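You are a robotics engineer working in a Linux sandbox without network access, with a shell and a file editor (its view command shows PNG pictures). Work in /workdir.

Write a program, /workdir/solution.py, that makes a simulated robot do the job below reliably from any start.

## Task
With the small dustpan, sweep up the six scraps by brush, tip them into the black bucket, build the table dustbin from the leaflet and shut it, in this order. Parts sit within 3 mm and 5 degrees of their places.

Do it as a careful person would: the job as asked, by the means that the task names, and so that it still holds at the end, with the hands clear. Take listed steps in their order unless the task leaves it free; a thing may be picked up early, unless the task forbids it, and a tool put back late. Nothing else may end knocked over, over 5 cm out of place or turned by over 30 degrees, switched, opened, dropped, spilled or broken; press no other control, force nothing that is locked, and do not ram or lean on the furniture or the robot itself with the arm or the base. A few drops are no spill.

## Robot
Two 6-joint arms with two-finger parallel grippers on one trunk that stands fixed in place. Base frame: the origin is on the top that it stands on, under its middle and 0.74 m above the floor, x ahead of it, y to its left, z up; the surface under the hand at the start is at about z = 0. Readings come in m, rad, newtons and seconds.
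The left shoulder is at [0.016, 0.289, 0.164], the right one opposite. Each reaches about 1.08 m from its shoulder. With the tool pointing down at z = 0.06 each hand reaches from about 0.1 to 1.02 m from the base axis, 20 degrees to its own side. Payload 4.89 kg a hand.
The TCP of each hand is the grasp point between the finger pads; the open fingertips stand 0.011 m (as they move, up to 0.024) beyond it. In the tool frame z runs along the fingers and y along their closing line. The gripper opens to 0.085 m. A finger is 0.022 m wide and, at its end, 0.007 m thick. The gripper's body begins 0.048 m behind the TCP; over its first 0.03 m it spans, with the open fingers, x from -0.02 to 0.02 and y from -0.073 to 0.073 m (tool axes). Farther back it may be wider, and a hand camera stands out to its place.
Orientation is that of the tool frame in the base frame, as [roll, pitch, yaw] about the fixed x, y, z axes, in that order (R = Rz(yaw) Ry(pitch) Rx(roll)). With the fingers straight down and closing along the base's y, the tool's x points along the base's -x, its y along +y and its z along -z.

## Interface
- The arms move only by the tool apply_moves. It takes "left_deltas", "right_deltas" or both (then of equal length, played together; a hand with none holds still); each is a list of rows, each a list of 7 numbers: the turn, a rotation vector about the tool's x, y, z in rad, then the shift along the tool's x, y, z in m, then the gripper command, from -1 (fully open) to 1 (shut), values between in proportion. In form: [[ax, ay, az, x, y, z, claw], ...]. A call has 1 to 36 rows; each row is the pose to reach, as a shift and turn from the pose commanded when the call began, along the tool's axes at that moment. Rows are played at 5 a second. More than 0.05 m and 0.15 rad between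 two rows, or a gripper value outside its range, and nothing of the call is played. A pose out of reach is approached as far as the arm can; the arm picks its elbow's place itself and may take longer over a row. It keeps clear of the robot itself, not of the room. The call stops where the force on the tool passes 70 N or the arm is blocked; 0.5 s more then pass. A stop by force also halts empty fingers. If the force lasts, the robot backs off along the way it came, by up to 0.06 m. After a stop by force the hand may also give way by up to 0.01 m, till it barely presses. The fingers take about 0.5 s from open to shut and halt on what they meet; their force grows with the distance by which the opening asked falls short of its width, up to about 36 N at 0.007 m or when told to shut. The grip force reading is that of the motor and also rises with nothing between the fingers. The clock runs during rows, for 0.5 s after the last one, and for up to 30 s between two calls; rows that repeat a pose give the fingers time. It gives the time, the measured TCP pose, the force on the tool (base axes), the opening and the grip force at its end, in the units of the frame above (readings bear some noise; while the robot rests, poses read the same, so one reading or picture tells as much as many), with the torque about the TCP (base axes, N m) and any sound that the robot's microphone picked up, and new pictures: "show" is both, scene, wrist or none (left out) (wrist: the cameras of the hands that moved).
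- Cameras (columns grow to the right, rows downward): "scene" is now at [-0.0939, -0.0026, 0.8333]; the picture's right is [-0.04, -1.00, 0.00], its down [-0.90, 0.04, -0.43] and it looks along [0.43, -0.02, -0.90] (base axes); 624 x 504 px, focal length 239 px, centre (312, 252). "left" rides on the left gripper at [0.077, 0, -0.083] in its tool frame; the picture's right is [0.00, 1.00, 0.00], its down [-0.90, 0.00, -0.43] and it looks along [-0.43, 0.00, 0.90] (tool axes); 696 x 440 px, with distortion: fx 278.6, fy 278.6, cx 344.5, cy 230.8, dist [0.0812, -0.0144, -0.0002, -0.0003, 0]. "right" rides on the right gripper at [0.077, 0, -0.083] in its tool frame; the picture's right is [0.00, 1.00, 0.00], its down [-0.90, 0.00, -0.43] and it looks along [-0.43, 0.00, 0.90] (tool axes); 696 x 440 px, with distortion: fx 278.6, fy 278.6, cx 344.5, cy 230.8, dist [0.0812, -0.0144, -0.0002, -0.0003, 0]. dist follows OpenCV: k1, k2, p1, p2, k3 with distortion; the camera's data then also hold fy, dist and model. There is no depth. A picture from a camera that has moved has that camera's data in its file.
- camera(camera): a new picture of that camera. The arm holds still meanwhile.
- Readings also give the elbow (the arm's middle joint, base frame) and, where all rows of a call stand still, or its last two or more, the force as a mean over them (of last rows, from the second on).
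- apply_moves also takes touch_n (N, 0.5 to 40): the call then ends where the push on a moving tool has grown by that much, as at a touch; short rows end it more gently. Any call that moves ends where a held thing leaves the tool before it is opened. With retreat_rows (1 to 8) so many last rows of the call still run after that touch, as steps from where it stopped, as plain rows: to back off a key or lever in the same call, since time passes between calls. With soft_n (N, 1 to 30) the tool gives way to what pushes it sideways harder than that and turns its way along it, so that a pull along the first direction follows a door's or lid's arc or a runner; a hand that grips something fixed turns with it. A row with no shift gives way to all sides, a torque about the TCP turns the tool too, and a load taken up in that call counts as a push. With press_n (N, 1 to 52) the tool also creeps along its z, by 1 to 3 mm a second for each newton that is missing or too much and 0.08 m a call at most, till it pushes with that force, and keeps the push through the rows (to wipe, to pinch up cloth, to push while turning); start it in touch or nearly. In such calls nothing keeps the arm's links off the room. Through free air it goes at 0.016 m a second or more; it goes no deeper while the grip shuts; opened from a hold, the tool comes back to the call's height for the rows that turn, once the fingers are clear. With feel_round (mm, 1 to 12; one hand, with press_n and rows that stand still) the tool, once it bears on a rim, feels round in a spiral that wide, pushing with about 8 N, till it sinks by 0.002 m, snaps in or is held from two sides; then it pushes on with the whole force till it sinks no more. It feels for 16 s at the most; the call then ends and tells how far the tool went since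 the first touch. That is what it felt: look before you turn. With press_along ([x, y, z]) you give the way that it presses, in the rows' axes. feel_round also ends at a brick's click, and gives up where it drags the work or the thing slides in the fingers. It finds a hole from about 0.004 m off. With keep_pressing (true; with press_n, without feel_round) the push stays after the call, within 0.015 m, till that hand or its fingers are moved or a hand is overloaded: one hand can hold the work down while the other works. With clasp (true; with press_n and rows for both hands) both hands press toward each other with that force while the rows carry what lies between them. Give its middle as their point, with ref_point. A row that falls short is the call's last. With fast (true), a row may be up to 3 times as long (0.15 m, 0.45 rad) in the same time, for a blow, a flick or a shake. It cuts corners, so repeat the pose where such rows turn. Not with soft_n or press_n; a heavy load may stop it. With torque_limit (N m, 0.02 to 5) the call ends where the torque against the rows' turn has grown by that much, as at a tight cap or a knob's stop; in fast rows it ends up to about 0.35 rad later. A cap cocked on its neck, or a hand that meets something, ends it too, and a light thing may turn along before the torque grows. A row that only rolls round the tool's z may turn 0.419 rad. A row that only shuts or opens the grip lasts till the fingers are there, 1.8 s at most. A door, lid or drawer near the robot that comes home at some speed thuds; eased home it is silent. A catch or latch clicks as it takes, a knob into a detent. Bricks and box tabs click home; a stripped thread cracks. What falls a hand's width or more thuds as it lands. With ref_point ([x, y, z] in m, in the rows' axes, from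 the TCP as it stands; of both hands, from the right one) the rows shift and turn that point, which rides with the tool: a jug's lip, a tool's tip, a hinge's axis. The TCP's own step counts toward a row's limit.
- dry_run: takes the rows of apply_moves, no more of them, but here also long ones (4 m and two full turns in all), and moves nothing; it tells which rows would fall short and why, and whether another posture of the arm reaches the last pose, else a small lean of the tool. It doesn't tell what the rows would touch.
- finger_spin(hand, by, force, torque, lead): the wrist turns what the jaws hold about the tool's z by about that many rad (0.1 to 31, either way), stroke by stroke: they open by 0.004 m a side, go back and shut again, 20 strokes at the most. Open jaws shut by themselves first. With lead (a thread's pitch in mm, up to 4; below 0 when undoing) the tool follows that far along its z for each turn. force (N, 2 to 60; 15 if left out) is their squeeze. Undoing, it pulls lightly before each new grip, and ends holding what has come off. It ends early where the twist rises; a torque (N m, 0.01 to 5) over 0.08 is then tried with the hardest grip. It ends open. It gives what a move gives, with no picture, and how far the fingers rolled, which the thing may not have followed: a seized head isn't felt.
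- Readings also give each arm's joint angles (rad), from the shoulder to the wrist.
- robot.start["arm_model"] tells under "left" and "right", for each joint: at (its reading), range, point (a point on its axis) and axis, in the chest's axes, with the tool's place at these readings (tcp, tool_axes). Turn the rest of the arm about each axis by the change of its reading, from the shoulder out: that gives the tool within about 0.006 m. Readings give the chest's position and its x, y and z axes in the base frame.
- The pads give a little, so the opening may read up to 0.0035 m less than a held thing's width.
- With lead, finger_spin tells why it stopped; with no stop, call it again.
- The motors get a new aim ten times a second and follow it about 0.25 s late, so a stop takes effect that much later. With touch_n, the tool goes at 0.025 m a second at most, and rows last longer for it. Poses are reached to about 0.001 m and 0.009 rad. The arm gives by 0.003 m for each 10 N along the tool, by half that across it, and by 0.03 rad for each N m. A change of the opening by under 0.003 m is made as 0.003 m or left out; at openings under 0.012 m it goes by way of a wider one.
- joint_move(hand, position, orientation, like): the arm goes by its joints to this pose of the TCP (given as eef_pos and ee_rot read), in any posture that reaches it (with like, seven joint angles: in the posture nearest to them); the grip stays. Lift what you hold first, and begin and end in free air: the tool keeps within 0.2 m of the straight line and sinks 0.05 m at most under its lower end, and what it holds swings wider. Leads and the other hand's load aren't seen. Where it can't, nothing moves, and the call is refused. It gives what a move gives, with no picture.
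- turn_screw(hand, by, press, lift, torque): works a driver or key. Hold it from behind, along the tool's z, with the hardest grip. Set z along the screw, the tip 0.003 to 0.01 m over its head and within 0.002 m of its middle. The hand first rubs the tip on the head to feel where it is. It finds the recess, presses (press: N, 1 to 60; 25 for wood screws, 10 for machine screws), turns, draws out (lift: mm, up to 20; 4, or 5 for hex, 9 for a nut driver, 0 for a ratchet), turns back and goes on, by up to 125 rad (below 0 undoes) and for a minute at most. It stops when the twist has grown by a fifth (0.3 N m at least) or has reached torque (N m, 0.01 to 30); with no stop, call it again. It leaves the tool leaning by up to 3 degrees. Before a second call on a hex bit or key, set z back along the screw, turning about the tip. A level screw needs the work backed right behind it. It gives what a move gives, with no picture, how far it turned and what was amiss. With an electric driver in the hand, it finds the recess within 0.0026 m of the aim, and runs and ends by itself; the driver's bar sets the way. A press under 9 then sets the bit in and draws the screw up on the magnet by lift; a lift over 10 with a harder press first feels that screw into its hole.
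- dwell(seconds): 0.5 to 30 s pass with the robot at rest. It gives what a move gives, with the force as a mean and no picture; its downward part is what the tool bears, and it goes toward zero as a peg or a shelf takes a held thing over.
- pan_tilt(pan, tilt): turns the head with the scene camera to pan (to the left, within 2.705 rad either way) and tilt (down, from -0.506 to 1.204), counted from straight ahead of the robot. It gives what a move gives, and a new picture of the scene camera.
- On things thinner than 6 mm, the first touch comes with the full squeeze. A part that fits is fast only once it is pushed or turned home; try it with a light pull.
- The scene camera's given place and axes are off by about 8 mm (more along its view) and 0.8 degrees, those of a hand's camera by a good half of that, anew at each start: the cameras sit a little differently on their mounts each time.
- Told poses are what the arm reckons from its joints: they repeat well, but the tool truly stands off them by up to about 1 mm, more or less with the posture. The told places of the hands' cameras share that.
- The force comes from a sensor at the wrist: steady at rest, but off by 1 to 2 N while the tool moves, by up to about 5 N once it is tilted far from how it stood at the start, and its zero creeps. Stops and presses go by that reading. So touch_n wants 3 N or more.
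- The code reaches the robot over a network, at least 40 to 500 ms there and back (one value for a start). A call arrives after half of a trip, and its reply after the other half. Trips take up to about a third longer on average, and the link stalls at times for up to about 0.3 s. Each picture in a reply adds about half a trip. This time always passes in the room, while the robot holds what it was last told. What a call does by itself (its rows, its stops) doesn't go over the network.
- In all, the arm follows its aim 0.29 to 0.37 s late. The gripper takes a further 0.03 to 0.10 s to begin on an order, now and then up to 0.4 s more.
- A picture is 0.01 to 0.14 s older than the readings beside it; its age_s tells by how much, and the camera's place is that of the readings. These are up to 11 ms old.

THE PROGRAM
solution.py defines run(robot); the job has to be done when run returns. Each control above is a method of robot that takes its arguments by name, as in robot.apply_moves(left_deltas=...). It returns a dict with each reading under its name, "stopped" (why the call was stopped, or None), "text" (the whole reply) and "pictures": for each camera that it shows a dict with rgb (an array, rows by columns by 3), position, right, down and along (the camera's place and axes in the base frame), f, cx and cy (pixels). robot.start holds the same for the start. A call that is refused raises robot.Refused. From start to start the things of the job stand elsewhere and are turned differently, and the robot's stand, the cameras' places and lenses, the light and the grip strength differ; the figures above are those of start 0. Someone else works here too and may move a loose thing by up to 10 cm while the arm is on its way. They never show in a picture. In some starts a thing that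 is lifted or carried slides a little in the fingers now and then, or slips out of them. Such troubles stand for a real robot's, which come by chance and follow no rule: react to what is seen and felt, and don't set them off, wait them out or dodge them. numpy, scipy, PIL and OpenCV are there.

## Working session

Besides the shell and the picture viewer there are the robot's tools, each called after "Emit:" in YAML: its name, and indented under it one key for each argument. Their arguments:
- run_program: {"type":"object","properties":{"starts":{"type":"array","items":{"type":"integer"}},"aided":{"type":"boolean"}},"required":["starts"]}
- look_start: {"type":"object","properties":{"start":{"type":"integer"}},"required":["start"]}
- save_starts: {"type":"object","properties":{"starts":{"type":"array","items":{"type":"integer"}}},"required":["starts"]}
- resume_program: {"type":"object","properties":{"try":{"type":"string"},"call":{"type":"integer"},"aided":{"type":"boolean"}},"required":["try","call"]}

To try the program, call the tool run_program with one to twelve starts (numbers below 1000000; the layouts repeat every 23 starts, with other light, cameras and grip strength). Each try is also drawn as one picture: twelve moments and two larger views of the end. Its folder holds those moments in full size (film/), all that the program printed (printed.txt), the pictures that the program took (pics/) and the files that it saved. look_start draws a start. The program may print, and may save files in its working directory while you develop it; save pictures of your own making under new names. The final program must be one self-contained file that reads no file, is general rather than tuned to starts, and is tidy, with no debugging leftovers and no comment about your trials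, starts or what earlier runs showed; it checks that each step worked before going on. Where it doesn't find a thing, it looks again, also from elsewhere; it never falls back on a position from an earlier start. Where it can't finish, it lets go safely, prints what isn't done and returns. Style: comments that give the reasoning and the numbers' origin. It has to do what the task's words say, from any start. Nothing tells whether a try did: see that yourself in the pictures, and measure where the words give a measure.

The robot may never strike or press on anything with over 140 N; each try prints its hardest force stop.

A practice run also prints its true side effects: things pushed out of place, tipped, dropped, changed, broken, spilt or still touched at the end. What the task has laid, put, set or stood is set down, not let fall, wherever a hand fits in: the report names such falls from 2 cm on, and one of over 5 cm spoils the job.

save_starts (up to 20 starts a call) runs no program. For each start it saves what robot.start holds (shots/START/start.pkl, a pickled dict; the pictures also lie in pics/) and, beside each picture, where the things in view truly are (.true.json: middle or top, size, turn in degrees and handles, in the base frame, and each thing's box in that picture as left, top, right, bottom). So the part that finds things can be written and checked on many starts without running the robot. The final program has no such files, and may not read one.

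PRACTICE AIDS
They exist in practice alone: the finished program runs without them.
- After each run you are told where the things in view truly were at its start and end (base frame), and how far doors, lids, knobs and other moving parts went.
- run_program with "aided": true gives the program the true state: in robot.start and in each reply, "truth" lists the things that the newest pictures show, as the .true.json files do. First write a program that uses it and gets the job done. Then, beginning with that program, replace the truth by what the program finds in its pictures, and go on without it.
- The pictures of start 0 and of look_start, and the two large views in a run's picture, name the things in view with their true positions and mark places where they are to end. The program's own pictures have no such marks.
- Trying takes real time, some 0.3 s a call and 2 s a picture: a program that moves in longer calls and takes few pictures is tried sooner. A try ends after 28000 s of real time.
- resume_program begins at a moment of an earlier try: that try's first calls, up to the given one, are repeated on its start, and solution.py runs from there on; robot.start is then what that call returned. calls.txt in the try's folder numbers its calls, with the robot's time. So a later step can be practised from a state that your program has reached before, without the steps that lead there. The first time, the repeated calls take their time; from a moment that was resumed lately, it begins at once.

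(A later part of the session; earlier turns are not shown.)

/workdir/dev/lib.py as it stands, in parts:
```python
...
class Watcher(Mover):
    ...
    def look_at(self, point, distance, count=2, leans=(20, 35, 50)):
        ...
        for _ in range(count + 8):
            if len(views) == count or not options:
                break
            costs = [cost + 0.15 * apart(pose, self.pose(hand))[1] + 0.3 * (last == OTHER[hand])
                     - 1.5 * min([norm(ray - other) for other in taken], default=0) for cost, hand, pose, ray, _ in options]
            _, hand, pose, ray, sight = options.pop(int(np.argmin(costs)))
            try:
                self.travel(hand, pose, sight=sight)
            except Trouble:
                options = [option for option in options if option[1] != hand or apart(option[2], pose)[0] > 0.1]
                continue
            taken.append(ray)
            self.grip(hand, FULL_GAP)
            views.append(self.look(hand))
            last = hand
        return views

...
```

Emit:
run_program:
  starts: [0,1,2,3,4,5,6,7,8,9,10,11]
  aided: true

```text
start 0: the program ran to its end; ended at 2247 s after 1265 calls; force stops 0; side effects: none; picture: runs/055_start0/film.png
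truly, at the start (base frame, m): small dustpan middle [0.251, -0.421, 0.02], turned 37.0 degrees; black bucket middle [0.264, 0.343, 0.057], turned -178.0 degrees; bin plinth middle [0.195, -0.018, 0.011], turned -175.0 degrees; small bag roll middle [0.338, 0.001, 0.013], turned -141.0 degrees; small bag roll middle [0.451, -0.056, 0.013], turned 103.0 degrees; charcoal pod middle [0.357, 0.184, 0.012], turned 12.0 degrees; liner hoop middle [0.444, 0.058, 0.006], turned -84.0 degrees; bin shell middle [0.146, 0.156, 0.069], turned 50.0 degrees; lid collar middle [0.502, 0.404, 0.018], turned 39.0 degrees; brush comb middle [0.453, -0.117, 0.011], turned 1.0 degrees; brush hook middle [0.458, -0.225, 0.012], turned 180.0 degrees; label clip middle [0.443, -0.381, 0.009], turned -169.0 degrees; hand brush middle [0.435, -0.292, 0.042], turned -10.0 degrees; bristles middle [0.433, -0.301, 0.015], turned to -0.0 degrees (shut -45.0, open 45.0); bristles middle [0.436, -0.284, 0.015], turned to -0.0 degrees (shut -45.0, open 45.0); leaflet middle [0.625, 0.004, 0.133], turned -91.0 degrees
truly, at the end (base frame, m): small dustpan middle [0.266, -0.416, 0.02], turned 25.0 degrees; bin plinth middle [0.242, 0.0, 0.011], turned 90.0 degrees; bin shell middle [0.242, 0.0, 0.081], turned -90.0 degrees; lid collar middle [0.229, 0.0, 0.158], turned -90.0 degrees; brush comb middle [0.241, -0.092, 0.156], turned -90.0 degrees; brush hook middle [0.242, 0.092, 0.157], turned -91.0 degrees; label clip middle [0.164, 0.0, 0.156], turned -90.0 degrees; hand brush middle [0.432, -0.292, 0.042], turned -9.0 degrees; bristles middle [0.431, -0.3, 0.015], turned to 0.0 degrees (shut -45.0, open 45.0); table bin lid middle [0.242, 0.0, 0.171], turned to 0.2 degrees (shut 0.0,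 open 96.0); leaflet middle [0.625, 0.004, 0.133], turned -91.0 degrees
truly, parts that move: bristles turns from -45 (shut) to 45 (open) degrees: -0 at the start, -0 to -0 on the way, -0 at the end; bristles turns from -45 (shut) to 45 (open) degrees: -0 at the start, -0 to -0 on the way, -0 at the end; table bin lid turns from 0 (shut) to 96 (open) degrees: 96 at the start, -0 to 96 on the way, 0.2 at the end; bristles turns from -45 (shut) to 45 (open) degrees: -0 at the start, -0 to -0 on the way, 0 at the end; bristles turns from -45 (shut) to 45 (open) degrees: 0 at the start, 0 to 0 on the way, 0 at the end; bristles turns from -45 (shut) to 45 (open) degrees: -0 at the start, -0 to -0 on the way, -0 at the end

start 1: the program ran to its end; ended at 2362 s after 1261 calls; force stops 0; side effects: none; picture: runs/055_start1/film.png
truly, at the start (base frame, m): small dustpan middle [0.251, -0.41, 0.02], turned -141.0 degrees; black bucket middle [0.232, 0.412, 0.057], turned -2.0 degrees; bin plinth middle [0.305, 0.031, 0.011], turned 102.0 degrees; small bag roll middle [0.42, -0.019, 0.013], turned 123.0 degrees; small bag roll middle [0.109, -0.07, 0.013], turned -85.0 degrees; charcoal pod middle [0.348, 0.179, 0.012], turned -18.0 degrees; liner hoop middle [0.367, 0.279, 0.006], turned -84.0 degrees; bin shell middle [0.257, 0.175, 0.069], turned 156.0 degrees; lid collar middle [0.426, 0.459, 0.018], turned -164.0 degrees; brush comb middle [0.368, 0.144, 0.008], turned -56.0 degrees; brush hook middle [0.454, -0.143, 0.012], turned -46.0 degrees; label clip middle [0.462, -0.337, 0.009], turned -35.0 degrees; hand brush middle [0.435, -0.242, 0.042], turned -10.0 degrees; bristles middle [0.436, -0.234, 0.015], turned to -0.0 degrees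 (shut -45.0, open 45.0); leaflet middle [0.609, 0.049, 0.133], turned -90.0 degrees; table bin lid middle [0.445, 0.392, 0.085], turned to 96.0 degrees (shut 0.0, open 96.0)
truly, at the end (base frame, m): small dustpan middle [0.249, -0.409, 0.02], turned -141.0 degrees; bin plinth middle [0.301, 0.001, 0.011], turned -90.0 degrees; bin shell middle [0.301, 0.001, 0.081], turned -90.0 degrees; lid collar middle [0.288, 0.001, 0.158], turned -90.0 degrees; brush comb middle [0.302, -0.091, 0.156], turned -89.0 degrees; brush hook middle [0.301, 0.093, 0.157], turned -90.0 degrees; label clip middle [0.223, 0.0, 0.156], turned -90.0 degrees; table bin lid middle [0.301, 0.001, 0.171], turned to 0.2 degrees (shut 0.0, open 96.0); hand brush middle [0.44, -0.244, 0.042], turned -10.0 degrees; bristles middle [0.438, -0.252, 0.015], turned to 0.0 degrees (shut -45.0, open 45.0); bristles middle [0.441, -0.236, 0.015], turned to -0.0 degrees (shut -45.0, open 45.0); leaflet middle [0.609, 0.049, 0.133], turned -90.0 degrees
truly, parts that move: bristles turns from -45 (shut) to 45 (open) degrees: -0 at the start, -0 to -0 on the way, -0 at the end; table bin lid turns from 0 (shut) to 96 (open) degrees: 96 at the start, -0 to 96 on the way, 0.2 at the end; bristles turns from -45 (shut) to 45 (open) degrees: -0 at the start, -0 to 0.3 on the way, 0.3 at the end; bristles turns from -45 (shut) to 45 (open) degrees: -0 at the start, -0 to 0.6 on the way, 0.6 at the end; bristles turns from -45 (shut) to 45 (open) degrees: 0.3 at the start, 0.2 to 0.3 on the way, 0.2 at the end; bristles turns from -45 (shut) to 45 (open) degrees: 0.2 at the start, 0.2 to 0.2 on the way, 0.2 at the end; bristles turns from -45 (shut) to 45 (open) degrees: 0.1 at the start, 0.1 to 0.1 on the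 way, 0.1 at the end; bristles turns from -45 (shut) to 45 (open) degrees: 0.1 at the start, 0.1 to 0.1 on the way, 0.1 at the end

start 2: the program ran to its end; ended at 1499 s after 833 calls; force stops 0; side effects: none; picture: runs/055_start2/film.png
truly, at the start (base frame, m): small dustpan middle [0.277, -0.431, 0.02], turned 163.0 degrees; black bucket middle [0.258, 0.391, 0.057], turned 120.0 degrees; bin plinth middle [0.218, 0.0, 0.011], turned -125.0 degrees; small bag roll middle [0.356, 0.044, 0.013], turned -116.0 degrees; small bag roll middle [0.367, -0.257, 0.013], turned -55.0 degrees; charcoal pod middle [0.367, 0.3, 0.012], turned -115.0 degrees; liner hoop middle [0.401, 0.17, 0.006], turned -110.0 degrees; bin shell middle [0.245, 0.188, 0.069], turned 87.0 degrees; lid collar middle [0.536, 0.39, 0.018], turned 161.0 degrees; brush comb middle [0.438, -0.235, 0.011], turned -85.0 degrees; brush hook middle [0.397, -0.028, 0.012], turned 20.0 degrees; label clip middle [0.361, -0.094, 0.009], turned 104.0 degrees; leaflet middle [0.614, 0.018, 0.133], turned -90.0 degrees; table bin lid middle [0.513, 0.323, 0.085], turned to 96.0 degrees (shut 0.0, open 96.0); hand brush middle [0.435, -0.292, 0.042], turned -10.0 degrees; bristles middle [0.433, -0.301, 0.015], turned to -0.0 degrees (shut -45.0, open 45.0)
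truly, at the end (base frame, m): small dustpan middle [0.046, -0.137, 0.02], turned 75.0 degrees; black bucket middle [0.22, 0.003, 0.103], turned 56.0 degrees; bin plinth middle [0.218, 0.0, 0.011], turned -125.0 degrees; liner hoop middle [0.22, 0.002, 0.156], turned -124.0 degrees; bin shell middle [0.218, 0.0, 0.081], turned 56.0 degrees; lid collar middle [0.536, 0.39, 0.018], turned 161.0 degrees; brush comb middle [0.438, -0.235, 0.011], turned -85.0 degrees; brush hook middle [0.388, -0.032, 0.009], turned 53.0 degrees; label clip middle [0.42, -0.111, 0.009], turned 104.0 degrees; table bin lid middle [0.513, 0.323, 0.085], turned to 96.0 degrees (shut 0.0, open 96.0); hand brush middle [0.443, -0.294, 0.042], turned -9.0 degrees; bristles middle [0.442, -0.303, 0.015], turned to -0.0 degrees (shut -45.0, open 45.0); bristles middle [0.444, -0.286, 0.015], turned to 0.0 degrees (shut -45.0, open 45.0); leaflet middle [0.614, 0.018, 0.133], turned -90.0 degrees
truly, parts that move: table bin lid turns from 0 (shut) to 96 (open) degrees: 96 at the start, 96 to 96 on the way, 96 at the end; bristles turns from -45 (shut) to 45 (open) degrees: -0 at the start, -0.2 to -0 on the way, 0 at the end; bristles turns from -45 (shut) to 45 (open) degrees: -0 at the start, -0 to -0 on the way, -0 at the end; bristles turns from -45 (shut) to 45 (open) degrees: -0 at the start, -0 to -0 on the way, -0 at the end; bristles turns from -45 (shut) to 45 (open) degrees: -0.2 at the start, -0.2 to -0.2 on the way, -0.2 at the end; bristles turns from -45 (shut) to 45 (open) degrees: 0.2 at the start, 0.2 to 0.2 on the way, 0.2 at the end; bristles turns from -45 (shut) to 45 (open) degrees: -0.2 at the start, -0.2 to -0.1 on the way, -0.1 at the end; bristles turns from -45 (shut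) to 45 (open) degrees: 0.1 at the start, 0 to 0.1 on the way, 0 at the end
Stopped: no hand can take the hoop as it is needed

start 3: the program ran to its end; ended at 329 s after 135 calls; force stops 0; side effects: none; picture: runs/055_start3/film.png
truly, at the start (base frame, m): small dustpan middle [0.23, -0.369, 0.02], turned -37.0 degrees; black bucket middle [0.226, 0.39, 0.057], turned 167.0 degrees; bin plinth middle [0.265, -0.009, 0.011], turned 171.0 degrees; small bag roll middle [0.398, 0.09, 0.013], turned -171.0 degrees; small bag roll middle [0.326, 0.274, 0.013], turned -170.0 degrees; charcoal pod middle [0.39, -0.03, 0.012], turned 177.0 degrees; liner hoop middle [0.458, 0.147, 0.006], turned -84.0 degrees; bin shell middle [0.304, 0.108, 0.069], turned -25.0 degrees; lid collar middle [0.461, 0.42, 0.018], turned 20.0 degrees; brush comb middle [0.516, -0.265, 0.011], turned -44.0 degrees; brush hook middle [0.465, 0.027, 0.012], turned -171.0 degrees; label clip middle [0.372, -0.148, 0.009], turned 173.0 degrees; hand brush middle [0.435, -0.292, 0.042], turned -10.0 degrees; leaflet middle [0.614, 0.018, 0.133], turned -90.0 degrees; table bin lid middle [0.437, 0.486, 0.085], turned to 96.0 degrees (shut 0.0, open 96.0); bristles middle [0.436, -0.284, 0.015], turned to -0.0 degrees (shut -45.0, open 45.0)
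truly, at the end (base frame, m): small dustpan middle [-0.025, -0.202, 0.02], turned 90.0 degrees; black bucket middle [0.226, 0.39, 0.057], turned 167.0 degrees; bin plinth middle [0.265, -0.009, 0.011], turned 171.0 degrees; small bag roll middle [0.326, 0.274, 0.013], turned -170.0 degrees; charcoal pod middle [0.39, -0.03, 0.012], turned 177.0 degrees; liner hoop middle [0.458, 0.147, 0.006], turned -84.0 degrees; bin shell middle [0.304, 0.108, 0.069], turned -25.0 degrees; lid collar middle [0.461, 0.42, 0.018], turned 20.0 degrees; brush comb middle [0.516, -0.265, 0.011], turned -44.0 degrees; brush hook middle [0.465, 0.027, 0.012], turned -171.0 degrees; label clip middle [0.372, -0.148, 0.009], turned 173.0 degrees; toffee wrapper middle [0.124, -0.169, 0.006], turned -162.0 degrees; paper crumb middle [0.153, -0.237, 0.007], turned -110.0 degrees; milk sweet wrapper middle [0.188, -0.179, 0.007], turned -57.0 degrees; foil crumb middle [0.22, -0.232, 0.005], turned -4.0 degrees; paper crumb middle [0.22, -0.128, 0.007], turned 49.0 degrees
truly, parts that move: table bin lid turns from 0 (shut) to 96 (open) degrees: 96 at the start, 96 to 96 on the way, 96 at the end; bristles turns from -45 (shut) to 45 (open) degrees: -0 at the start, -0 to -0 on the way, -0 at the end; bristles turns from -45 (shut) to 45 (open) degrees: -0 at the start, -0 to -0 on the way, -0 at the end; bristles turns from -45 (shut) to 45 (open) degrees: -0 at the start, -0 to -0 on the way, -0 at the end
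Stopped: no hand can take the brush as it is needed

start 4: the program ran to its end; ended at 414 s after 170 calls; force stops 0; side effects: none; picture: runs/055_start4/film.png
truly, at the start (base frame, m): small dustpan middle [0.133, -0.637, 0.02], turned 75.0 degrees; black bucket middle [0.202, 0.244, 0.057], turned 133.0 degrees; bin plinth middle [0.149, -0.18, 0.011], turned 64.0 degrees; small bag roll middle [0.41, -0.307, 0.013], turned 62.0 degrees; small bag roll middle [0.309, -0.225, 0.013], turned 167.0 degrees; charcoal pod middle [0.367, -0.498, 0.012], turned -169.0 degrees; liner hoop middle [0.393, -0.023, 0.006], turned -88.0 degrees; bin shell middle [0.149, 0.048, 0.069], turned 137.0 degrees; lid collar middle [0.458, 0.222, 0.018], turned 25.0 degrees; brush comb middle [0.309, -0.549, 0.011], turned -120.0 degrees; label clip middle [0.294, -0.096, 0.009], turned -150.0 degrees; leaflet middle [0.565, -0.158, 0.133], turned -89.0 degrees; hand brush middle [0.385, -0.442, 0.042], turned -10.0 degrees; bristles middle [0.386, -0.434, 0.015], turned to -0.0 degrees (shut -45.0, open 45.0); table bin lid middle [0.429, 0.285, 0.085], turned to 96.0 degrees (shut 0.0, open 96.0)
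truly, at the end (base frame, m): small dustpan middle [0.046, -0.243, 0.02], turned 60.0 degrees; black bucket middle [0.202, 0.244, 0.057], turned 133.0 degrees; bin plinth middle [0.209, -0.161, 0.011], turned 109.0 degrees; small bag roll middle [0.41, -0.307, 0.013], turned 62.0 degrees; small bag roll middle [0.309, -0.225, 0.013], turned 167.0 degrees; charcoal pod middle [0.367, -0.498, 0.012], turned -169.0 degrees; liner hoop middle [0.393, -0.023, 0.006], turned -88.0 degrees; bin shell middle [0.149, 0.048, 0.069], turned 137.0 degrees; lid collar middle [0.458, 0.222, 0.018], turned 25.0 degrees; brush comb middle [0.309, -0.549, 0.011], turned -120.0 degrees; label clip middle [0.294, -0.096, 0.009], turned -150.0 degrees; toffee wrapper middle [0.178, -0.319, 0.006], turned 164.0 degrees; paper crumb middle [0.164, -0.392, 0.007], turned -144.0 degrees; table bin lid middle [0.429, 0.285, 0.085], turned to 96.0 degrees (shut 0.0, open 96.0); milk sweet wrapper middle [0.225, -0.363, 0.007], turned -91.0 degrees; paper crumb middle [0.28, -0.338, 0.007], turned 15.0 degrees
truly, parts that move: bristles turns from -45 (shut) to 45 (open) degrees: -0 at the start, -0 to -0 on the way, -0 at the end; table bin lid turns from 0 (shut) to 96 (open) degrees: 96 at the start, 96 to 96 on the way, 96 at the end; bristles turns from -45 (shut) to 45 (open) degrees: -0 at the start, -0 to -0 on the way, -0 at the end; bristles turns from -45 (shut) to 45 (open) degrees: -0 at the start, -0 to -0 on the way, -0 at the end
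Stopped: no hand can take the brush as it is needed

start 5: the program ran to its end; ended at 1748 s after 853 calls; force stops 0; side effects: none; picture: runs/055_start5/film.png
truly, at the start (base frame, m): small dustpan middle [0.195, -0.226, 0.02], turned -93.0 degrees; black bucket middle [0.323, 0.497, 0.057], turned 112.0 degrees; bin plinth middle [0.241, 0.092, 0.011], turned -156.0 degrees; small bag roll middle [0.534, -0.17, 0.013], turned -54.0 degrees; small bag roll middle [0.403, -0.121, 0.013], turned -145.0 degrees; charcoal pod middle [0.37, -0.044, 0.012], turned -15.0 degrees; liner hoop middle [0.41, 0.241, 0.006], turned -101.0 degrees; bin shell middle [0.238, 0.296, 0.069], turned -86.0 degrees; lid collar middle [0.563, 0.449, 0.018], turned 6.0 degrees; brush comb middle [0.356, 0.071, 0.011], turned -105.0 degrees; brush hook middle [0.381, 0.011, 0.012], turned 40.0 degrees; label clip middle [0.453, 0.072, 0.009], turned -20.0 degrees; table bin lid middle [0.556, 0.518, 0.085], turned to 96.0 degrees (shut 0.0, open 96.0); leaflet middle [0.614, 0.118, 0.133], turned -90.0 degrees; hand brush middle [0.435, -0.192, 0.042], turned -10.0 degrees; bristles middle [0.436, -0.184, 0.015], turned to -0.0 degrees (shut -45.0, open 45.0)
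truly, at the end (base frame, m): small dustpan middle [0.194, -0.227, 0.02], turned -93.0 degrees; black bucket middle [0.251, -0.071, 0.057], turned 23.0 degrees; bin plinth middle [0.241, 0.092, 0.011], turned -156.0 degrees; small bag roll middle [0.534, -0.17, 0.013], turned -54.0 degrees; small bag roll middle [0.403, -0.121, 0.013], turned -145.0 degrees; charcoal pod middle [0.37, -0.044, 0.012], turned -15.0 degrees; liner hoop middle [0.41, 0.241, 0.006], turned -101.0 degrees; bin shell middle [0.239, 0.296, 0.069], turned -86.0 degrees; lid collar middle [0.563, 0.449, 0.018], turned 6.0 degrees; brush comb middle [0.356, 0.071, 0.011], turned -105.0 degrees; brush hook middle [0.381, 0.011, 0.012], turned 40.0 degrees; label clip middle [0.453, 0.072, 0.009], turned -20.0 degrees; leaflet middle [0.614, 0.118, 0.133], turned -90.0 degrees; hand brush middle [0.435, -0.193, 0.042], turned -10.0 degrees; table bin lid middle [0.556, 0.518, 0.085], turned to 96.0 degrees (shut 0.0, open 96.0); bristles middle [0.434, -0.201, 0.015], turned to -0.0 degrees (shut -45.0, open 45.0)
truly, parts that move: table bin lid turns from 0 (shut) to 96 (open) degrees: 96 at the start, 96 to 96 on the way, 96 at the end; bristles turns from -45 (shut) to 45 (open) degrees: -0 at the start, -0 to -0 on the way, -0 at the end; bristles turns from -45 (shut) to 45 (open) degrees: -0 at the start, -0 to -0 on the way, -0 at the end; bristles turns from -45 (shut) to 45 (open) degrees: -0 at the start, -0 to -0 on the way, -0 at the end; bristles turns from -45 (shut) to 45 (open) degrees: 0.3 at the start, 0.3 to 0.3 on the way, 0.3 at the end; bristles turns from -45 (shut) to 45 (open) degrees: 0.1 at the start, 0.1 to 0.1 on the way, 0.1 at the end; bristles turns from -45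 (shut) to 45 (open) degrees: 0.2 at the start, 0.2 to 0.2 on the way, 0.2 at the end; bristles turns from -45 (shut) to 45 (open) degrees: 0.1 at the start, 0.1 to 0.1 on the way, 0.1 at the end
Stopped: something has stayed in the pan

start 6: the program ran to its end; ended at 1181 s after 669 calls; force stops 0; side effects: none; picture: runs/055_start6/film.png
truly, at the start (base frame, m): small dustpan middle [0.186, -0.226, 0.02], turned 23.0 degrees; black bucket middle [0.25, 0.52, 0.057], turned -151.0 degrees; bin plinth middle [0.27, 0.098, 0.011], turned -90.0 degrees; small bag roll middle [0.436, 0.103, 0.013], turned -124.0 degrees; small bag roll middle [0.127, 0.099, 0.013], turned -110.0 degrees; charcoal pod middle [0.57, -0.165, 0.012], turned -73.0 degrees; liner hoop middle [0.405, 0.252, 0.006], turned -82.0 degrees; bin shell middle [0.223, 0.268, 0.069], turned 173.0 degrees; lid collar middle [0.508, 0.513, 0.018], turned 64.0 degrees; brush comb middle [0.351, -0.172, 0.011], turned 146.0 degrees; brush hook middle [0.494, -0.162, 0.012], turned -161.0 degrees; label clip middle [0.135, -0.026, 0.009], turned -124.0 degrees; leaflet middle [0.618, 0.11, 0.133], turned -87.0 degrees; hand brush middle [0.435, -0.192, 0.042], turned -10.0 degrees; bristles middle [0.436, -0.184, 0.015], turned to -0.0 degrees (shut -45.0, open 45.0); bristles middle [0.433, -0.201, 0.015], turned to -0.0 degrees (shut -45.0, open 45.0)
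truly, at the end (base frame, m): small dustpan middle [0.187, -0.226, 0.02], turned 24.0 degrees; black bucket middle [0.261, 0.102, 0.103], turned 91.0 degrees; bin plinth middle [0.261, 0.101, 0.011], turned 90.0 degrees; liner hoop middle [0.308, 0.29, 0.006], turned -33.0 degrees; bin shell middle [0.261, 0.101, 0.081], turned 90.0 degrees; lid collar middle [0.508, 0.513, 0.018], turned 64.0 degrees; brush comb middle [0.351, -0.172, 0.011], turned 146.0 degrees; brush hook middle [0.494, -0.162, 0.012], turned -161.0 degrees; label clip middle [0.135, -0.026, 0.009], turned -124.0 degrees; leaflet middle [0.618, 0.11, 0.133], turned -87.0 degrees; hand brush middle [0.433, -0.192, 0.042], turned -9.0 degrees; table bin lid middle [0.445, 0.544, 0.085], turned to 96.0 degrees (shut 0.0, open 96.0); bristles middle [0.432, -0.2, 0.015], turned to 0.1 degrees (shut -45.0, open 45.0); bristles middle [0.434, -0.184, 0.015], turned to -0.0 degrees (shut -45.0, open 45.0); toffee wrapper middle [0.245, 0.07, 0.056], turned -12.0 degrees; paper crumb middle [0.226, 0.083, 0.059], turned -103.0 degrees
truly, parts that move: bristles turns from -45 (shut) to 45 (open) degrees: -0 at the start, -0 to 0.2 on the way, 0.2 at the end; bristles turns from -45 (shut) to 45 (open) degrees: -0 at the start, -0 to -0 on the way, -0 at the end; table bin lid turns from 0 (shut) to 96 (open) degrees: 96 at the start, 96 to 96 on the way, 96 at the end; bristles turns from -45 (shut) to 45 (open) degrees: -0 at the start, -0 to 0.1 on the way, 0.1 at the end; bristles turns from -45 (shut) to 45 (open) degrees: -0.2 at the start, -0.2 to -0.2 on the way, -0.2 at the end; bristles turns from -45 (shut) to 45 (open) degrees: -0.3 at the start, -0.3 to -0.3 on the way, -0.3 at the end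; bristles turns from -45 (shut) to 45 (open) degrees: -0.2 at the start, -0.2 to -0.1 on the way, -0.1 at the end; bristles turns from -45 (shut) to 45 (open) degrees: -0.2 at the start, -0.2 to 0 on the way, 0 at the end
Stopped: no hand can take the hoop as it is needed

start 7: the program ran to its end; ended at 2357 s after 1140 calls; force stops 0; side effects: none; picture: runs/055_start7/film.png
truly, at the start (base frame, m): small dustpan middle [0.272, -0.545, 0.02], turned 111.0 degrees; black bucket middle [0.209, 0.271, 0.057], turned -100.0 degrees; bin plinth middle [0.189, -0.133, 0.011], turned -156.0 degrees; small bag roll middle [0.533, -0.393, 0.013], turned 114.0 degrees; small bag roll middle [0.331, -0.395, 0.013], turned 4.0 degrees; charcoal pod middle [0.46, 0.135, 0.012], turned 164.0 degrees; liner hoop middle [0.379, -0.044, 0.006], turned 101.0 degrees; bin shell middle [0.209, 0.081, 0.069], turned -73.0 degrees; lid collar middle [0.421, 0.304, 0.018], turned -74.0 degrees; brush comb middle [0.38, 0.121, 0.011], turned -153.0 degrees; brush hook middle [0.43, -0.454, 0.012], turned -153.0 degrees; label clip middle [0.469, -0.238, 0.009], turned 174.0 degrees; leaflet middle [0.61, -0.063, 0.133], turned -90.0 degrees; hand brush middle [0.435, -0.392, 0.042], turned -10.0 degrees; bristles middle [0.434, -0.4, 0.015], turned to -0.0 degrees (shut -45.0, open 45.0); bristles middle [0.436, -0.384, 0.015], turned to -0.0 degrees (shut -45.0, open 45.0)
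truly, at the end (base frame, m): small dustpan middle [0.28, -0.56, 0.02], turned 122.0 degrees; black bucket middle [0.241, -0.083, 0.103], turned -70.0 degrees; bin plinth middle [0.241, -0.083, 0.011], turned 109.0 degrees; bin shell middle [0.241, -0.083, 0.081], turned -71.0 degrees; lid collar middle [0.229, -0.087, 0.158], turned -71.0 degrees; brush comb middle [0.271, -0.17, 0.156], turned -71.0 degrees; brush hook middle [0.211, 0.004, 0.157], turned -71.0 degrees; label clip middle [0.168, -0.108, 0.156], turned -71.0 degrees; hand brush middle [0.436, -0.392, 0.042], turned -9.0 degrees; bristles middle [0.437, -0.383, 0.015], turned to -0.2 degrees (shut -45.0, open 45.0); table bin lid middle [0.241, -0.083, 0.171], turned to 0.2 degrees (shut 0.0, open 96.0)
truly, parts that move: bristles turns from -45 (shut) to 45 (open) degrees: -0 at the start, -0 to -0 on the way, -0 at the end; bristles turns from -45 (shut) to 45 (open) degrees: -0 at the start, -0 to -0 on the way, -0 at the end; table bin lid turns from 0 (shut) to 96 (open) degrees: 96 at the start, -0 to 96 on the way, 0.2 at the end; bristles turns from -45 (shut) to 45 (open) degrees: -0 at the start, -0.2 to 0.9 on the way, -0.2 at the end; bristles turns from -45 (shut) to 45 (open) degrees: 0.1 at the start, -0.2 to 0.1 on the way, -0.2 at the end; bristles turns from -45 (shut) to 45 (open) degrees: -0 at the start, -0 to -0 on the way, -0 at the end; bristles turns from -45 (shut) to 45 (open) degrees: 0.1 at the start, 0.1 to 0.1 on the way, 0.1 at the end; bristles turns from -45 (shut) to 45 (open) degrees: -0 at the start, -0 to -0 on the way, -0 at the end

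start 8: the program ran to its end; ended at 2384 s after 1173 calls; force stops 0; side effects: none; picture: runs/055_start8/film.png
truly, at the start (base frame, m): small dustpan middle [0.246, -0.424, 0.02], turned -98.0 degrees; black bucket middle [0.27, 0.327, 0.057], turned -97.0 degrees; bin plinth middle [0.201, -0.048, 0.011], turned 125.0 degrees; small bag roll middle [0.442, -0.03, 0.013], turned -98.0 degrees; small bag roll middle [0.435, -0.095, 0.013], turned -131.0 degrees; charcoal pod middle [0.302, -0.317, 0.012], turned -166.0 degrees; liner hoop middle [0.383, 0.128, 0.006], turned -16.0 degrees; bin shell middle [0.202, 0.159, 0.069], turned -104.0 degrees; lid collar middle [0.566, 0.337, 0.018], turned -81.0 degrees; brush comb middle [0.354, -0.077, 0.011], turned 80.0 degrees; brush hook middle [0.417, -0.225, 0.012], turned -2.0 degrees; label clip middle [0.195, -0.24, 0.009], turned -117.0 degrees; leaflet middle [0.612, -0.026, 0.133], turned -90.0 degrees; hand brush middle [0.435, -0.342, 0.042], turned -10.0 degrees; bristles middle [0.434, -0.35, 0.015], turned to -0.0 degrees (shut -45.0, open 45.0); bristles middle [0.436, -0.334, 0.015], turned to -0.0 degrees (shut -45.0, open 45.0)
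truly, at the end (base frame, m): small dustpan middle [0.242, -0.423, 0.02], turned -95.0 degrees; black bucket middle [0.202, -0.047, 0.103], turned -56.0 degrees; bin plinth middle [0.203, -0.048, 0.011], turned 125.0 degrees; liner hoop middle [0.203, -0.047, 0.156], turned -56.0 degrees; bin shell middle [0.203, -0.048, 0.081], turned -55.0 degrees; lid collar middle [0.193, -0.056, 0.158], turned -55.0 degrees; brush comb middle [0.255, -0.124, 0.156], turned -57.0 degrees; brush hook middle [0.151, 0.028, 0.157], turned -55.0 degrees; label clip middle [0.139, -0.093, 0.156], turned -55.0 degrees; hand brush middle [0.424, -0.34, 0.042], turned -11.0 degrees; bristles middle [0.423, -0.348, 0.015], turned to -0.0 degrees (shut -45.0, open 45.0); bristles middle [0.426, -0.332, 0.015], turned to -0.0 degrees (shut -45.0, open 45.0); leaflet middle [0.612, -0.026, 0.133], turned -90.0 degrees
truly, parts that move: bristles turns from -45 (shut) to 45 (open) degrees: -0 at the start, -0 to 0.3 on the way, 0.3 at the end; bristles turns from -45 (shut) to 45 (open) degrees: -0 at the start, -0 to -0 on the way, -0 at the end; table bin lid turns from 0 (shut) to 96 (open) degrees: 96 at the start, -0 to 96 on the way, 0.2 at the end; bristles turns from -45 (shut) to 45 (open) degrees: -0 at the start, -0 to -0 on the way, -0 at the end; bristles turns from -45 (shut) to 45 (open) degrees: 0.2 at the start, 0.2 to 0.2 on the way, 0.2 at the end; bristles turns from -45 (shut) to 45 (open) degrees: 0.1 at the start, 0.1 to 0.1 on the way, 0.1 at the end; bristles turns from -45 (shut) to 45 (open) degrees: 0.2 at the start, 0.2 to 0.2 on the way, 0.2 at the end; bristles turns from -45 (shut) to 45 (open) degrees: 0.1 at the start, 0.1 to 0.1 on the way, 0.1 at the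 end

start 9: the program ran to its end; ended at 2397 s after 1158 calls; force stops 0; side effects: none; picture: runs/055_start9/film.png
truly, at the start (base frame, m): small dustpan middle [0.219, -0.535, 0.02], turned 89.0 degrees; black bucket middle [0.25, 0.314, 0.057], turned 83.0 degrees; bin plinth middle [0.165, -0.106, 0.011], turned -50.0 degrees; small bag roll middle [0.332, -0.178, 0.013], turned -105.0 degrees; small bag roll middle [0.519, -0.33, 0.013], turned 60.0 degrees; charcoal pod middle [0.415, -0.159, 0.012], turned 157.0 degrees; liner hoop middle [0.377, 0.044, 0.006], turned -81.0 degrees; bin shell middle [0.185, 0.105, 0.069], turned -6.0 degrees; lid collar middle [0.53, 0.276, 0.018], turned 51.0 degrees; brush comb middle [0.447, -0.255, 0.011], turned 19.0 degrees; brush hook middle [0.32, -0.124, 0.012], turned -15.0 degrees; label clip middle [0.363, -0.259, 0.009], turned 5.0 degrees; leaflet middle [0.614, -0.082, 0.133], turned -90.0 degrees; hand brush middle [0.435, -0.392, 0.042], turned -10.0 degrees; bristles middle [0.434, -0.4, 0.015], turned to -0.0 degrees (shut -45.0, open 45.0); bristles middle [0.436, -0.384, 0.015], turned to -0.0 degrees (shut -45.0, open 45.0)
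truly, at the end (base frame, m): small dustpan middle [0.225, -0.551, 0.02], turned 101.0 degrees; black bucket middle [0.2, -0.063, 0.103], turned -110.0 degrees; bin plinth middle [0.2, -0.062, 0.011], turned -111.0 degrees; bin shell middle [0.2, -0.062, 0.081], turned -111.0 degrees; lid collar middle [0.188, -0.058, 0.158], turned -111.0 degrees; brush comb middle [0.167, -0.148, 0.156], turned -111.0 degrees; brush hook middle [0.232, 0.024, 0.157], turned -111.0 degrees; label clip middle [0.127, -0.035, 0.156], turned -111.0 degrees; hand brush middle [0.439, -0.394, 0.042], turned -10.0 degrees; bristles middle [0.44, -0.385, 0.015], turned to -0.2 degrees (shut -45.0, open 45.0)
truly, parts that move: bristles turns from -45 (shut) to 45 (open) degrees: -0 at the start, -0 to -0 on the way, -0 at the end; bristles turns from -45 (shut) to 45 (open) degrees: -0 at the start, -0 to -0 on the way, -0 at the end; table bin lid turns from 0 (shut) to 96 (open) degrees: 96 at the start, -0 to 96 on the way, 0.2 at the end; bristles turns from -45 (shut) to 45 (open) degrees: -0 at the start, -0.2 to -0 on the way, -0.2 at the end; bristles turns from -45 (shut) to 45 (open) degrees: 0.3 at the start, 0.3 to 0.3 on the way, 0.3 at the end; bristles turns from -45 (shut) to 45 (open) degrees: 0.5 at the start, 0.5 to 0.5 on the way, 0.5 at the end; bristles turns from -45 (shut) to 45 (open) degrees: 0.2 at the start, 0.2 to 0.2 on the way, 0.2 at the end; bristles turns from -45 (shut) to 45 (open) degrees: 0.2 at the start, 0.2 to 0.2 on the way, 0.2 at the end

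start 10: the program ran to its end; ended at 2317 s after 1295 calls; force stops 0; side effects: none; picture: runs/055_start10/film.png
truly, at the start (base frame, m): small dustpan middle [0.257, -0.525, 0.02], turned 97.0 degrees; black bucket middle [0.207, 0.307, 0.057], turned -146.0 degrees; bin plinth middle [0.169, -0.1, 0.011], turned -163.0 degrees; small bag roll middle [0.394, -0.169, 0.013], turned -163.0 degrees; small bag roll middle [0.294, -0.142, 0.013], turned 47.0 degrees; charcoal pod middle [0.423, 0.2, 0.012], turned -86.0 degrees; liner hoop middle [0.43, 0.068, 0.006], turned -88.0 degrees; bin shell middle [0.218, 0.097, 0.069], turned -108.0 degrees; lid collar middle [0.433, 0.395, 0.018], turned 110.0 degrees; brush comb middle [0.413, -0.263, 0.011], turned -40.0 degrees; brush hook middle [0.333, -0.076, 0.012], turned -9.0 degrees; label clip middle [0.307, -0.401, 0.009], turned -38.0 degrees; leaflet middle [0.616, -0.097, 0.133], turned -89.0 degrees; hand brush middle [0.435, -0.392, 0.042], turned -10.0 degrees; bristles middle [0.433, -0.401, 0.015], turned to -0.0 degrees (shut -45.0, open 45.0); bristles middle [0.436, -0.384, 0.015], turned to -0.0 degrees (shut -45.0, open 45.0)
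truly, at the end (base frame, m): small dustpan middle [0.259, -0.526, 0.02], turned 97.0 degrees; black bucket middle [0.199, -0.08, 0.103], turned 87.0 degrees; bin plinth middle [0.2, -0.079, 0.011], turned 87.0 degrees; bin shell middle [0.2, -0.079, 0.081], turned -93.0 degrees; lid collar middle [0.187, -0.079, 0.158], turned -93.0 degrees; brush comb middle [0.195, -0.171, 0.156], turned -93.0 degrees; brush hook middle [0.205, 0.013, 0.157], turned -93.0 degrees; label clip middle [0.122, -0.076, 0.156], turned -93.0 degrees; hand brush middle [0.435, -0.391, 0.042], turned -10.0 degrees; bristles middle [0.436, -0.383, 0.015], turned to -0.0 degrees (shut -45.0, open 45.0); table bin lid middle [0.2, -0.079, 0.171], turned to 0.2 degrees (shut 0.0, open 96.0)
truly, parts that move: bristles turns from -45 (shut) to 45 (open) degrees: -0 at the start, -0 to -0 on the way, -0 at the end; bristles turns from -45 (shut) to 45 (open) degrees: -0 at the start, -0 to -0 on the way, -0 at the end; bristles turns from -45 (shut) to 45 (open) degrees: -0 at the start, -0.1 to -0 on the way, -0 at the end; table bin lid turns from 0 (shut) to 96 (open) degrees: 96 at the start, -0 to 96 on the way, 0.2 at the end; bristles turns from -45 (shut) to 45 (open) degrees: -0 at the start, -0 to -0 on the way, -0 at the end; bristles turns from -45 (shut) to 45 (open) degrees: 0 at the start, 0 to 0 on the way, 0 at the end

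start 11: the program ran to its end; ended at 793 s after 405 calls; force stops 0; side effects: none; picture: runs/055_start11/film.png
truly, at the start (base frame, m): small dustpan middle [0.236, -0.433, 0.02], turned -66.0 degrees; black bucket middle [0.231, 0.44, 0.057], turned 105.0 degrees; bin plinth middle [0.218, 0.011, 0.011], turned 162.0 degrees; small bag roll middle [0.397, 0.009, 0.013], turned -118.0 degrees; small bag roll middle [0.372, -0.106, 0.013], turned 93.0 degrees; liner hoop middle [0.435, 0.123, 0.006], turned -90.0 degrees; bin shell middle [0.26, 0.186, 0.069], turned -90.0 degrees; lid collar middle [0.486, 0.409, 0.018], turned 31.0 degrees; brush comb middle [0.479, -0.217, 0.011], turned -86.0 degrees; brush hook middle [0.549, -0.238, 0.012], turned -51.0 degrees; label clip middle [0.104, -0.135, 0.009], turned 84.0 degrees; leaflet middle [0.613, 0.043, 0.133], turned -93.0 degrees; hand brush middle [0.435, -0.292, 0.042], turned -10.0 degrees; bristles middle [0.436, -0.284, 0.015], turned to -0.0 degrees (shut -45.0, open 45.0); table bin lid middle [0.45, 0.469, 0.085], turned to 96.0 degrees (shut 0.0, open 96.0); torn wrapper corner middle [0.368, -0.214, 0.006], turned 87.0 degrees
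truly, at the end (base frame, m): small dustpan middle [0.355, -0.404, 0.02], turned -165.0 degrees; black bucket middle [0.345, 0.388, 0.056], turned 106.0 degrees; bin plinth middle [0.218, 0.011, 0.011], turned 162.0 degrees; small bag roll middle [0.397, 0.009, 0.013], turned -118.0 degrees; small bag roll middle [0.34, -0.041, 0.013], turned 93.0 degrees; charcoal pod middle [0.356, 0.229, 0.012], turned -113.0 degrees; liner hoop middle [0.435, 0.123, 0.006], turned -90.0 degrees; bin shell middle [0.26, 0.186, 0.069], turned -90.0 degrees; lid collar middle [0.493, 0.411, 0.018], turned 32.0 degrees; brush comb middle [0.479, -0.217, 0.011], turned -86.0 degrees; brush hook middle [0.549, -0.238, 0.012], turned -51.0 degrees; label clip middle [0.104, -0.135, 0.009], turned 84.0 degrees; table bin lid middle [0.456, 0.47, 0.085], turned to 96.0 degrees (shut 0.0, open 96.0); hand brush middle [0.434, -0.292, 0.042], turned -11.0 degrees; milk sweet wrapper middle [0.376, -0.402, 0.01], turned -160.0 degrees; torn wrapper corner middle [0.37, -0.382, 0.009], turned 90.0 degrees
truly, parts that move: bristles turns from -45 (shut) to 45 (open) degrees: -0 at the start, -0 to -0 on the way, 0 at the end; table bin lid turns from 0 (shut) to 96 (open) degrees: 96 at the start, 96 to 96 on the way, 96 at the end; bristles turns from -45 (shut) to 45 (open) degrees: -0 at the start, -0 to -0 on the way, -0 at the end; bristles turns from -45 (shut) to 45 (open) degrees: -0 at the start, -0.1 to -0 on the way, 0 at the end; bristles turns from -45 (shut) to 45 (open) degrees: 0.1 at the start, 0.1 to 0.1 on the way, 0.1 at the end; bristles turns from -45 (shut) to 45 (open) degrees: -0.9 at the start, -0.9 to -0.8 on the way, -0.8 at the end; bristles turns from -45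 (shut) to 45 (open) degrees: 0.1 at the start, 0.1 to 0.1 on the way, 0.1 at the end; bristles turns from -45 (shut) to 45 (open) degrees: -0.2 at the start, -0.2 to -0.2 on the way, -0.2 at the end
Stopped: no hand can take the bucket as it is needed
```

```bash
cd /workdir; cat lg dev/r.sh; for s in 0 1 2 3 4 5 6 7 8 9 10 11; do echo "== $s $(tail -1 runs/055_start$s/log.txt)"; grep -E 'PRINT|HEARD.*thud|STOPPED' runs/055_start$s/log.txt | sed 's/  */ /g;s/PRINT //;s/Trouble: //' | cut -c1-110 | head -12; done
```

```text
#!/bin/bash
cat /workdir/runs/${1:-$(ls /workdir/runs | tail -1)}/log.txt | sed 's/stopped in row.*tool got/TOUCH/; s/true-mid/T/; s/  */ /g' | grep -v -E "feel .* False|\] grip " | cut -c1-${W:-170}
r () 
{ 
    W=${4:-150} ./lg 048_start$1 | awk -F'[][ ]+' -v a=$2 -v b=$3 '$2>=a && $2<=b' | grep -v "RAISE\|\] lose\|\] find" | sed 's/^\[ *\([0-9]*\) *[0-9]*\]/\1/';
    echo
}
== 0 [1265  2247] END real 2241s cpu 180 rss 418
[ 341 674] HEARD thud, thud
[ 371 731] the left hand finds no way to [ 0.02 -0.16 0.11].
[ 375 731] the left hand finds no way to [ 0.02 -0.16 0.11].
[ 375 731] the left hand finds no way to [ 0.02 -0.16 0.11].
[ 739 1328] the collar does not go down into its place.
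[1094 1980] the pan is not seen in the fingers as it was gripped.
[1138 2050] the pan is not seen in the fingers as it was gripped.
[1177 2111] the pan is not seen in the fingers as it was gripped.
[1214 2170] the pan is not seen in the fingers as it was gripped.
== 1 [1261  2362] END real 2383s cpu 293 rss 418
[ 341 644] HEARD thud, thud
[ 378 728] the fingers did not close as they should on the pan.
[ 392 747] the left hand finds no way to [ 0.07 -0.24 0.11].
[ 392 747] the left hand finds no way to [ 0.07 -0.24 0.11].
[ 392 747] the left hand finds no way to [ 0.07 -0.24 0.11].
[ 392 747] the left hand finds no way to [ 0.07 -0.24 0.11].
[ 666 1242] STOPPED stopped in row 5 (right hand): the held thing left the tool; the commanded pose is now the
[ 666 1242] the right hand stopped in row 5 (right hand): the held thing left the tool; the commanded pose is 
[ 835 1536] STOPPED stopped in row 7 (right hand): the held thing left the tool; the commanded pose is now the
[ 835 1536] HEARD thud, thud
[ 835 1536] the right hand stopped in row 7 (right hand): the held thing left the tool; the commanded pose is 
[1065 1962] STOPPED stopped in row 6 (right hand): the held thing left the tool; the commanded pose is now the
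== 2 [ 833  1499] END real 1606s cpu 188 rss 420
[ 417 798] HEARD thud, thud
[ 439 833] the left hand finds no way to [ 0.03 -0.13 0.11].
[ 439 833] the left hand finds no way to [ 0.03 -0.13 0.11].
[ 439 833] the left hand finds no way to [ 0.03 -0.13 0.11].
[ 737 1337] the hoop does not go down into its place.
[ 772 1399] STOPPED stopped in row 25 (left hand): the held thing left the tool; the commanded pose is now the
[ 772 1399] HEARD thud
[ 772 1399] the left hand stopped in row 25 (left hand): the held thing left the tool; the commanded pose is n
[ 827 1484] the hoop does not sit in its place.
[ 827 1484] no hand can take the hoop as it is needed.
[ 827 1484] no hand can take the hoop as it is needed.
[ 827 1484] no hand can take the hoop as it is needed.
== 3 [ 135   329] END real 504s cpu 101 rss 421
[ 74 150] the left hand finds no way to [ 0.24 -0.36 0.11].
[ 108 250] no hand can take the brush as it is needed.
[ 108 250] no hand can take the brush as it is needed.
[ 108 250] no hand can take the brush as it is needed.
[ 135 329] no hand can take the brush as it is needed.
[ 135 329] no hand can take the brush as it is needed.
[ 135 329] no hand can take the brush as it is needed.
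[ 135 329] Stopped: no hand can take the brush as it is needed
== 4 [ 170   414] END real 776s cpu 228 rss 416
[ 98 213] the right hand finds no way to [ 0.12 -0.63 0.1 ].
[ 98 213] the right hand finds no way to [ 0.12 -0.63 0.1 ].
[ 98 213] the right hand finds no way to [ 0.12 -0.63 0.1 ].
[ 98 213] the right hand finds no way to [ 0.12 -0.63 0.1 ].
[ 101 237] the right hand finds no way to [ 0.12 -0.63 0.1 ].
[ 101 237] the right hand finds no way to [ 0.12 -0.63 0.1 ].
[ 101 237] the right hand finds no way to [ 0.12 -0.63 0.1 ].
[ 150 358] no hand can take the brush as it is needed.
[ 150 358] no hand can take the brush as it is needed.
[ 150 358] no hand can take the brush as it is needed.
[ 170 414] no hand can take the brush as it is needed.
[ 170 414] no hand can take the brush as it is needed.
== 5 [ 853  1748] END real 1624s cpu 114 rss 421
[ 347 736] HEARD thud
[ 375 792] something has stayed in the pan.
[ 422 886] something has stayed in the pan.
[ 466 980] something has stayed in the pan.
[ 516 1082] something has stayed in the pan.
[ 562 1174] something has stayed in the pan.
[ 562 1174] something has stayed in the pan.
[ 654 1341] something has stayed in the pan.
[ 703 1440] something has stayed in the pan.
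[ 750 1537] something has stayed in the pan.
[ 798 1638] something has stayed in the pan.
[ 847 1734] something has stayed in the pan.
== 6 [ 669  1181] END real 1328s cpu 144 rss 420
[ 295 548] the right hand finds no way to [0.26 0.47 0.19].
[ 299 548] the right hand finds no way to [0.26 0.47 0.19].
[ 299 548] the right hand finds no way to [0.26 0.47 0.19].
[ 307 581] the right hand finds no way to [0.24 0.46 0.18].
[ 355 675] HEARD thud, thud, thud
[ 650 1153] STOPPED stopped in row 11 (left hand): the held thing left the tool; the commanded pose is now the
[ 650 1153] the left hand stopped in row 11 (left hand): the held thing left the tool; the commanded pose is n
[ 663 1168] no hand can take the hoop as it is needed.
[ 663 1168] no hand can take the hoop as it is needed.
[ 663 1168] no hand can take the hoop as it is needed.
[ 663 1168] no hand can take the hoop as it is needed.
[ 663 1168] no hand can take the hoop as it is needed.
== 7 [1140  2357] END real 2267s cpu 218 rss 416
[ 367 781] HEARD thud
[ 557 1169] the fingers did not close as they should on the pod.
[1018 2124] the label does not sit in its place.
[1059 2194] the label does not sit in its place.
== 8 [1173  2384] END real 2446s cpu 216 rss 418
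[ 416 879] HEARD thud, thud, thud, thud
[ 422 892] the pan is not seen in the fingers as it was gripped.
[ 776 1547] the collar does not go down into its place.
== 9 [1158  2397] END real 2322s cpu 197 rss 416
[ 408 879] HEARD thud, thud
[ 453 977] the right hand finds no way to [ 0.24 -0.6 0.07].
[ 783 1614] STOPPED stopped in row 10 (right hand): the held thing left the tool; the commanded pose is now th
[ 783 1614] HEARD thud
[ 783 1614] the right hand stopped in row 10 (right hand): the held thing left the tool; the commanded pose is
== 10 [1295  2317] END real 2530s cpu 349 rss 418
[ 398 707] the left hand finds no way to [0.23 0.26 0.19].
[ 398 707] the left hand finds no way to [0.23 0.26 0.19].
[ 398 707] the left hand finds no way to [0.23 0.26 0.19].
[ 398 707] the left hand finds no way to [0.23 0.26 0.19].
[ 398 707] the left hand finds no way to [0.23 0.26 0.19].
[ 398 707] the left hand finds no way to [0.23 0.26 0.19].
[ 398 707] the left hand finds no way to [0.23 0.26 0.19].
[ 479 894] HEARD thud, thud, thud
[ 601 1100] STOPPED stopped in row 17 (right hand): the held thing left the tool; the commanded pose is now th
[ 601 1100] the right hand stopped in row 17 (right hand): the held thing left the tool; the commanded pose is
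[1027 1833] the hook does not go down into its place.
== 11 [ 405   793] END real 1142s cpu 263 rss 420
[ 310 595] the fingers did not close as they should on the bucket.
[ 336 634] STOPPED stopped in row 8 (left hand): the held thing left the tool; the commanded pose is now the m
[ 336 634] HEARD thud
[ 336 634] the left hand stopped in row 8 (left hand): the held thing left the tool; the commanded pose is now
[ 350 652] no hand can take the bucket as it is needed.
[ 350 652] no hand can take the bucket as it is needed.
[ 350 652] no hand can take the bucket as it is needed.
[ 350 652] no hand can take the bucket as it is needed.
[ 350 652] no hand can take the bucket as it is needed.
[ 350 652] no hand can take the bucket as it is needed.
[ 402 755] no hand can take the bucket as it is needed.
[ 402 755] no hand can take the bucket as it is needed.
```

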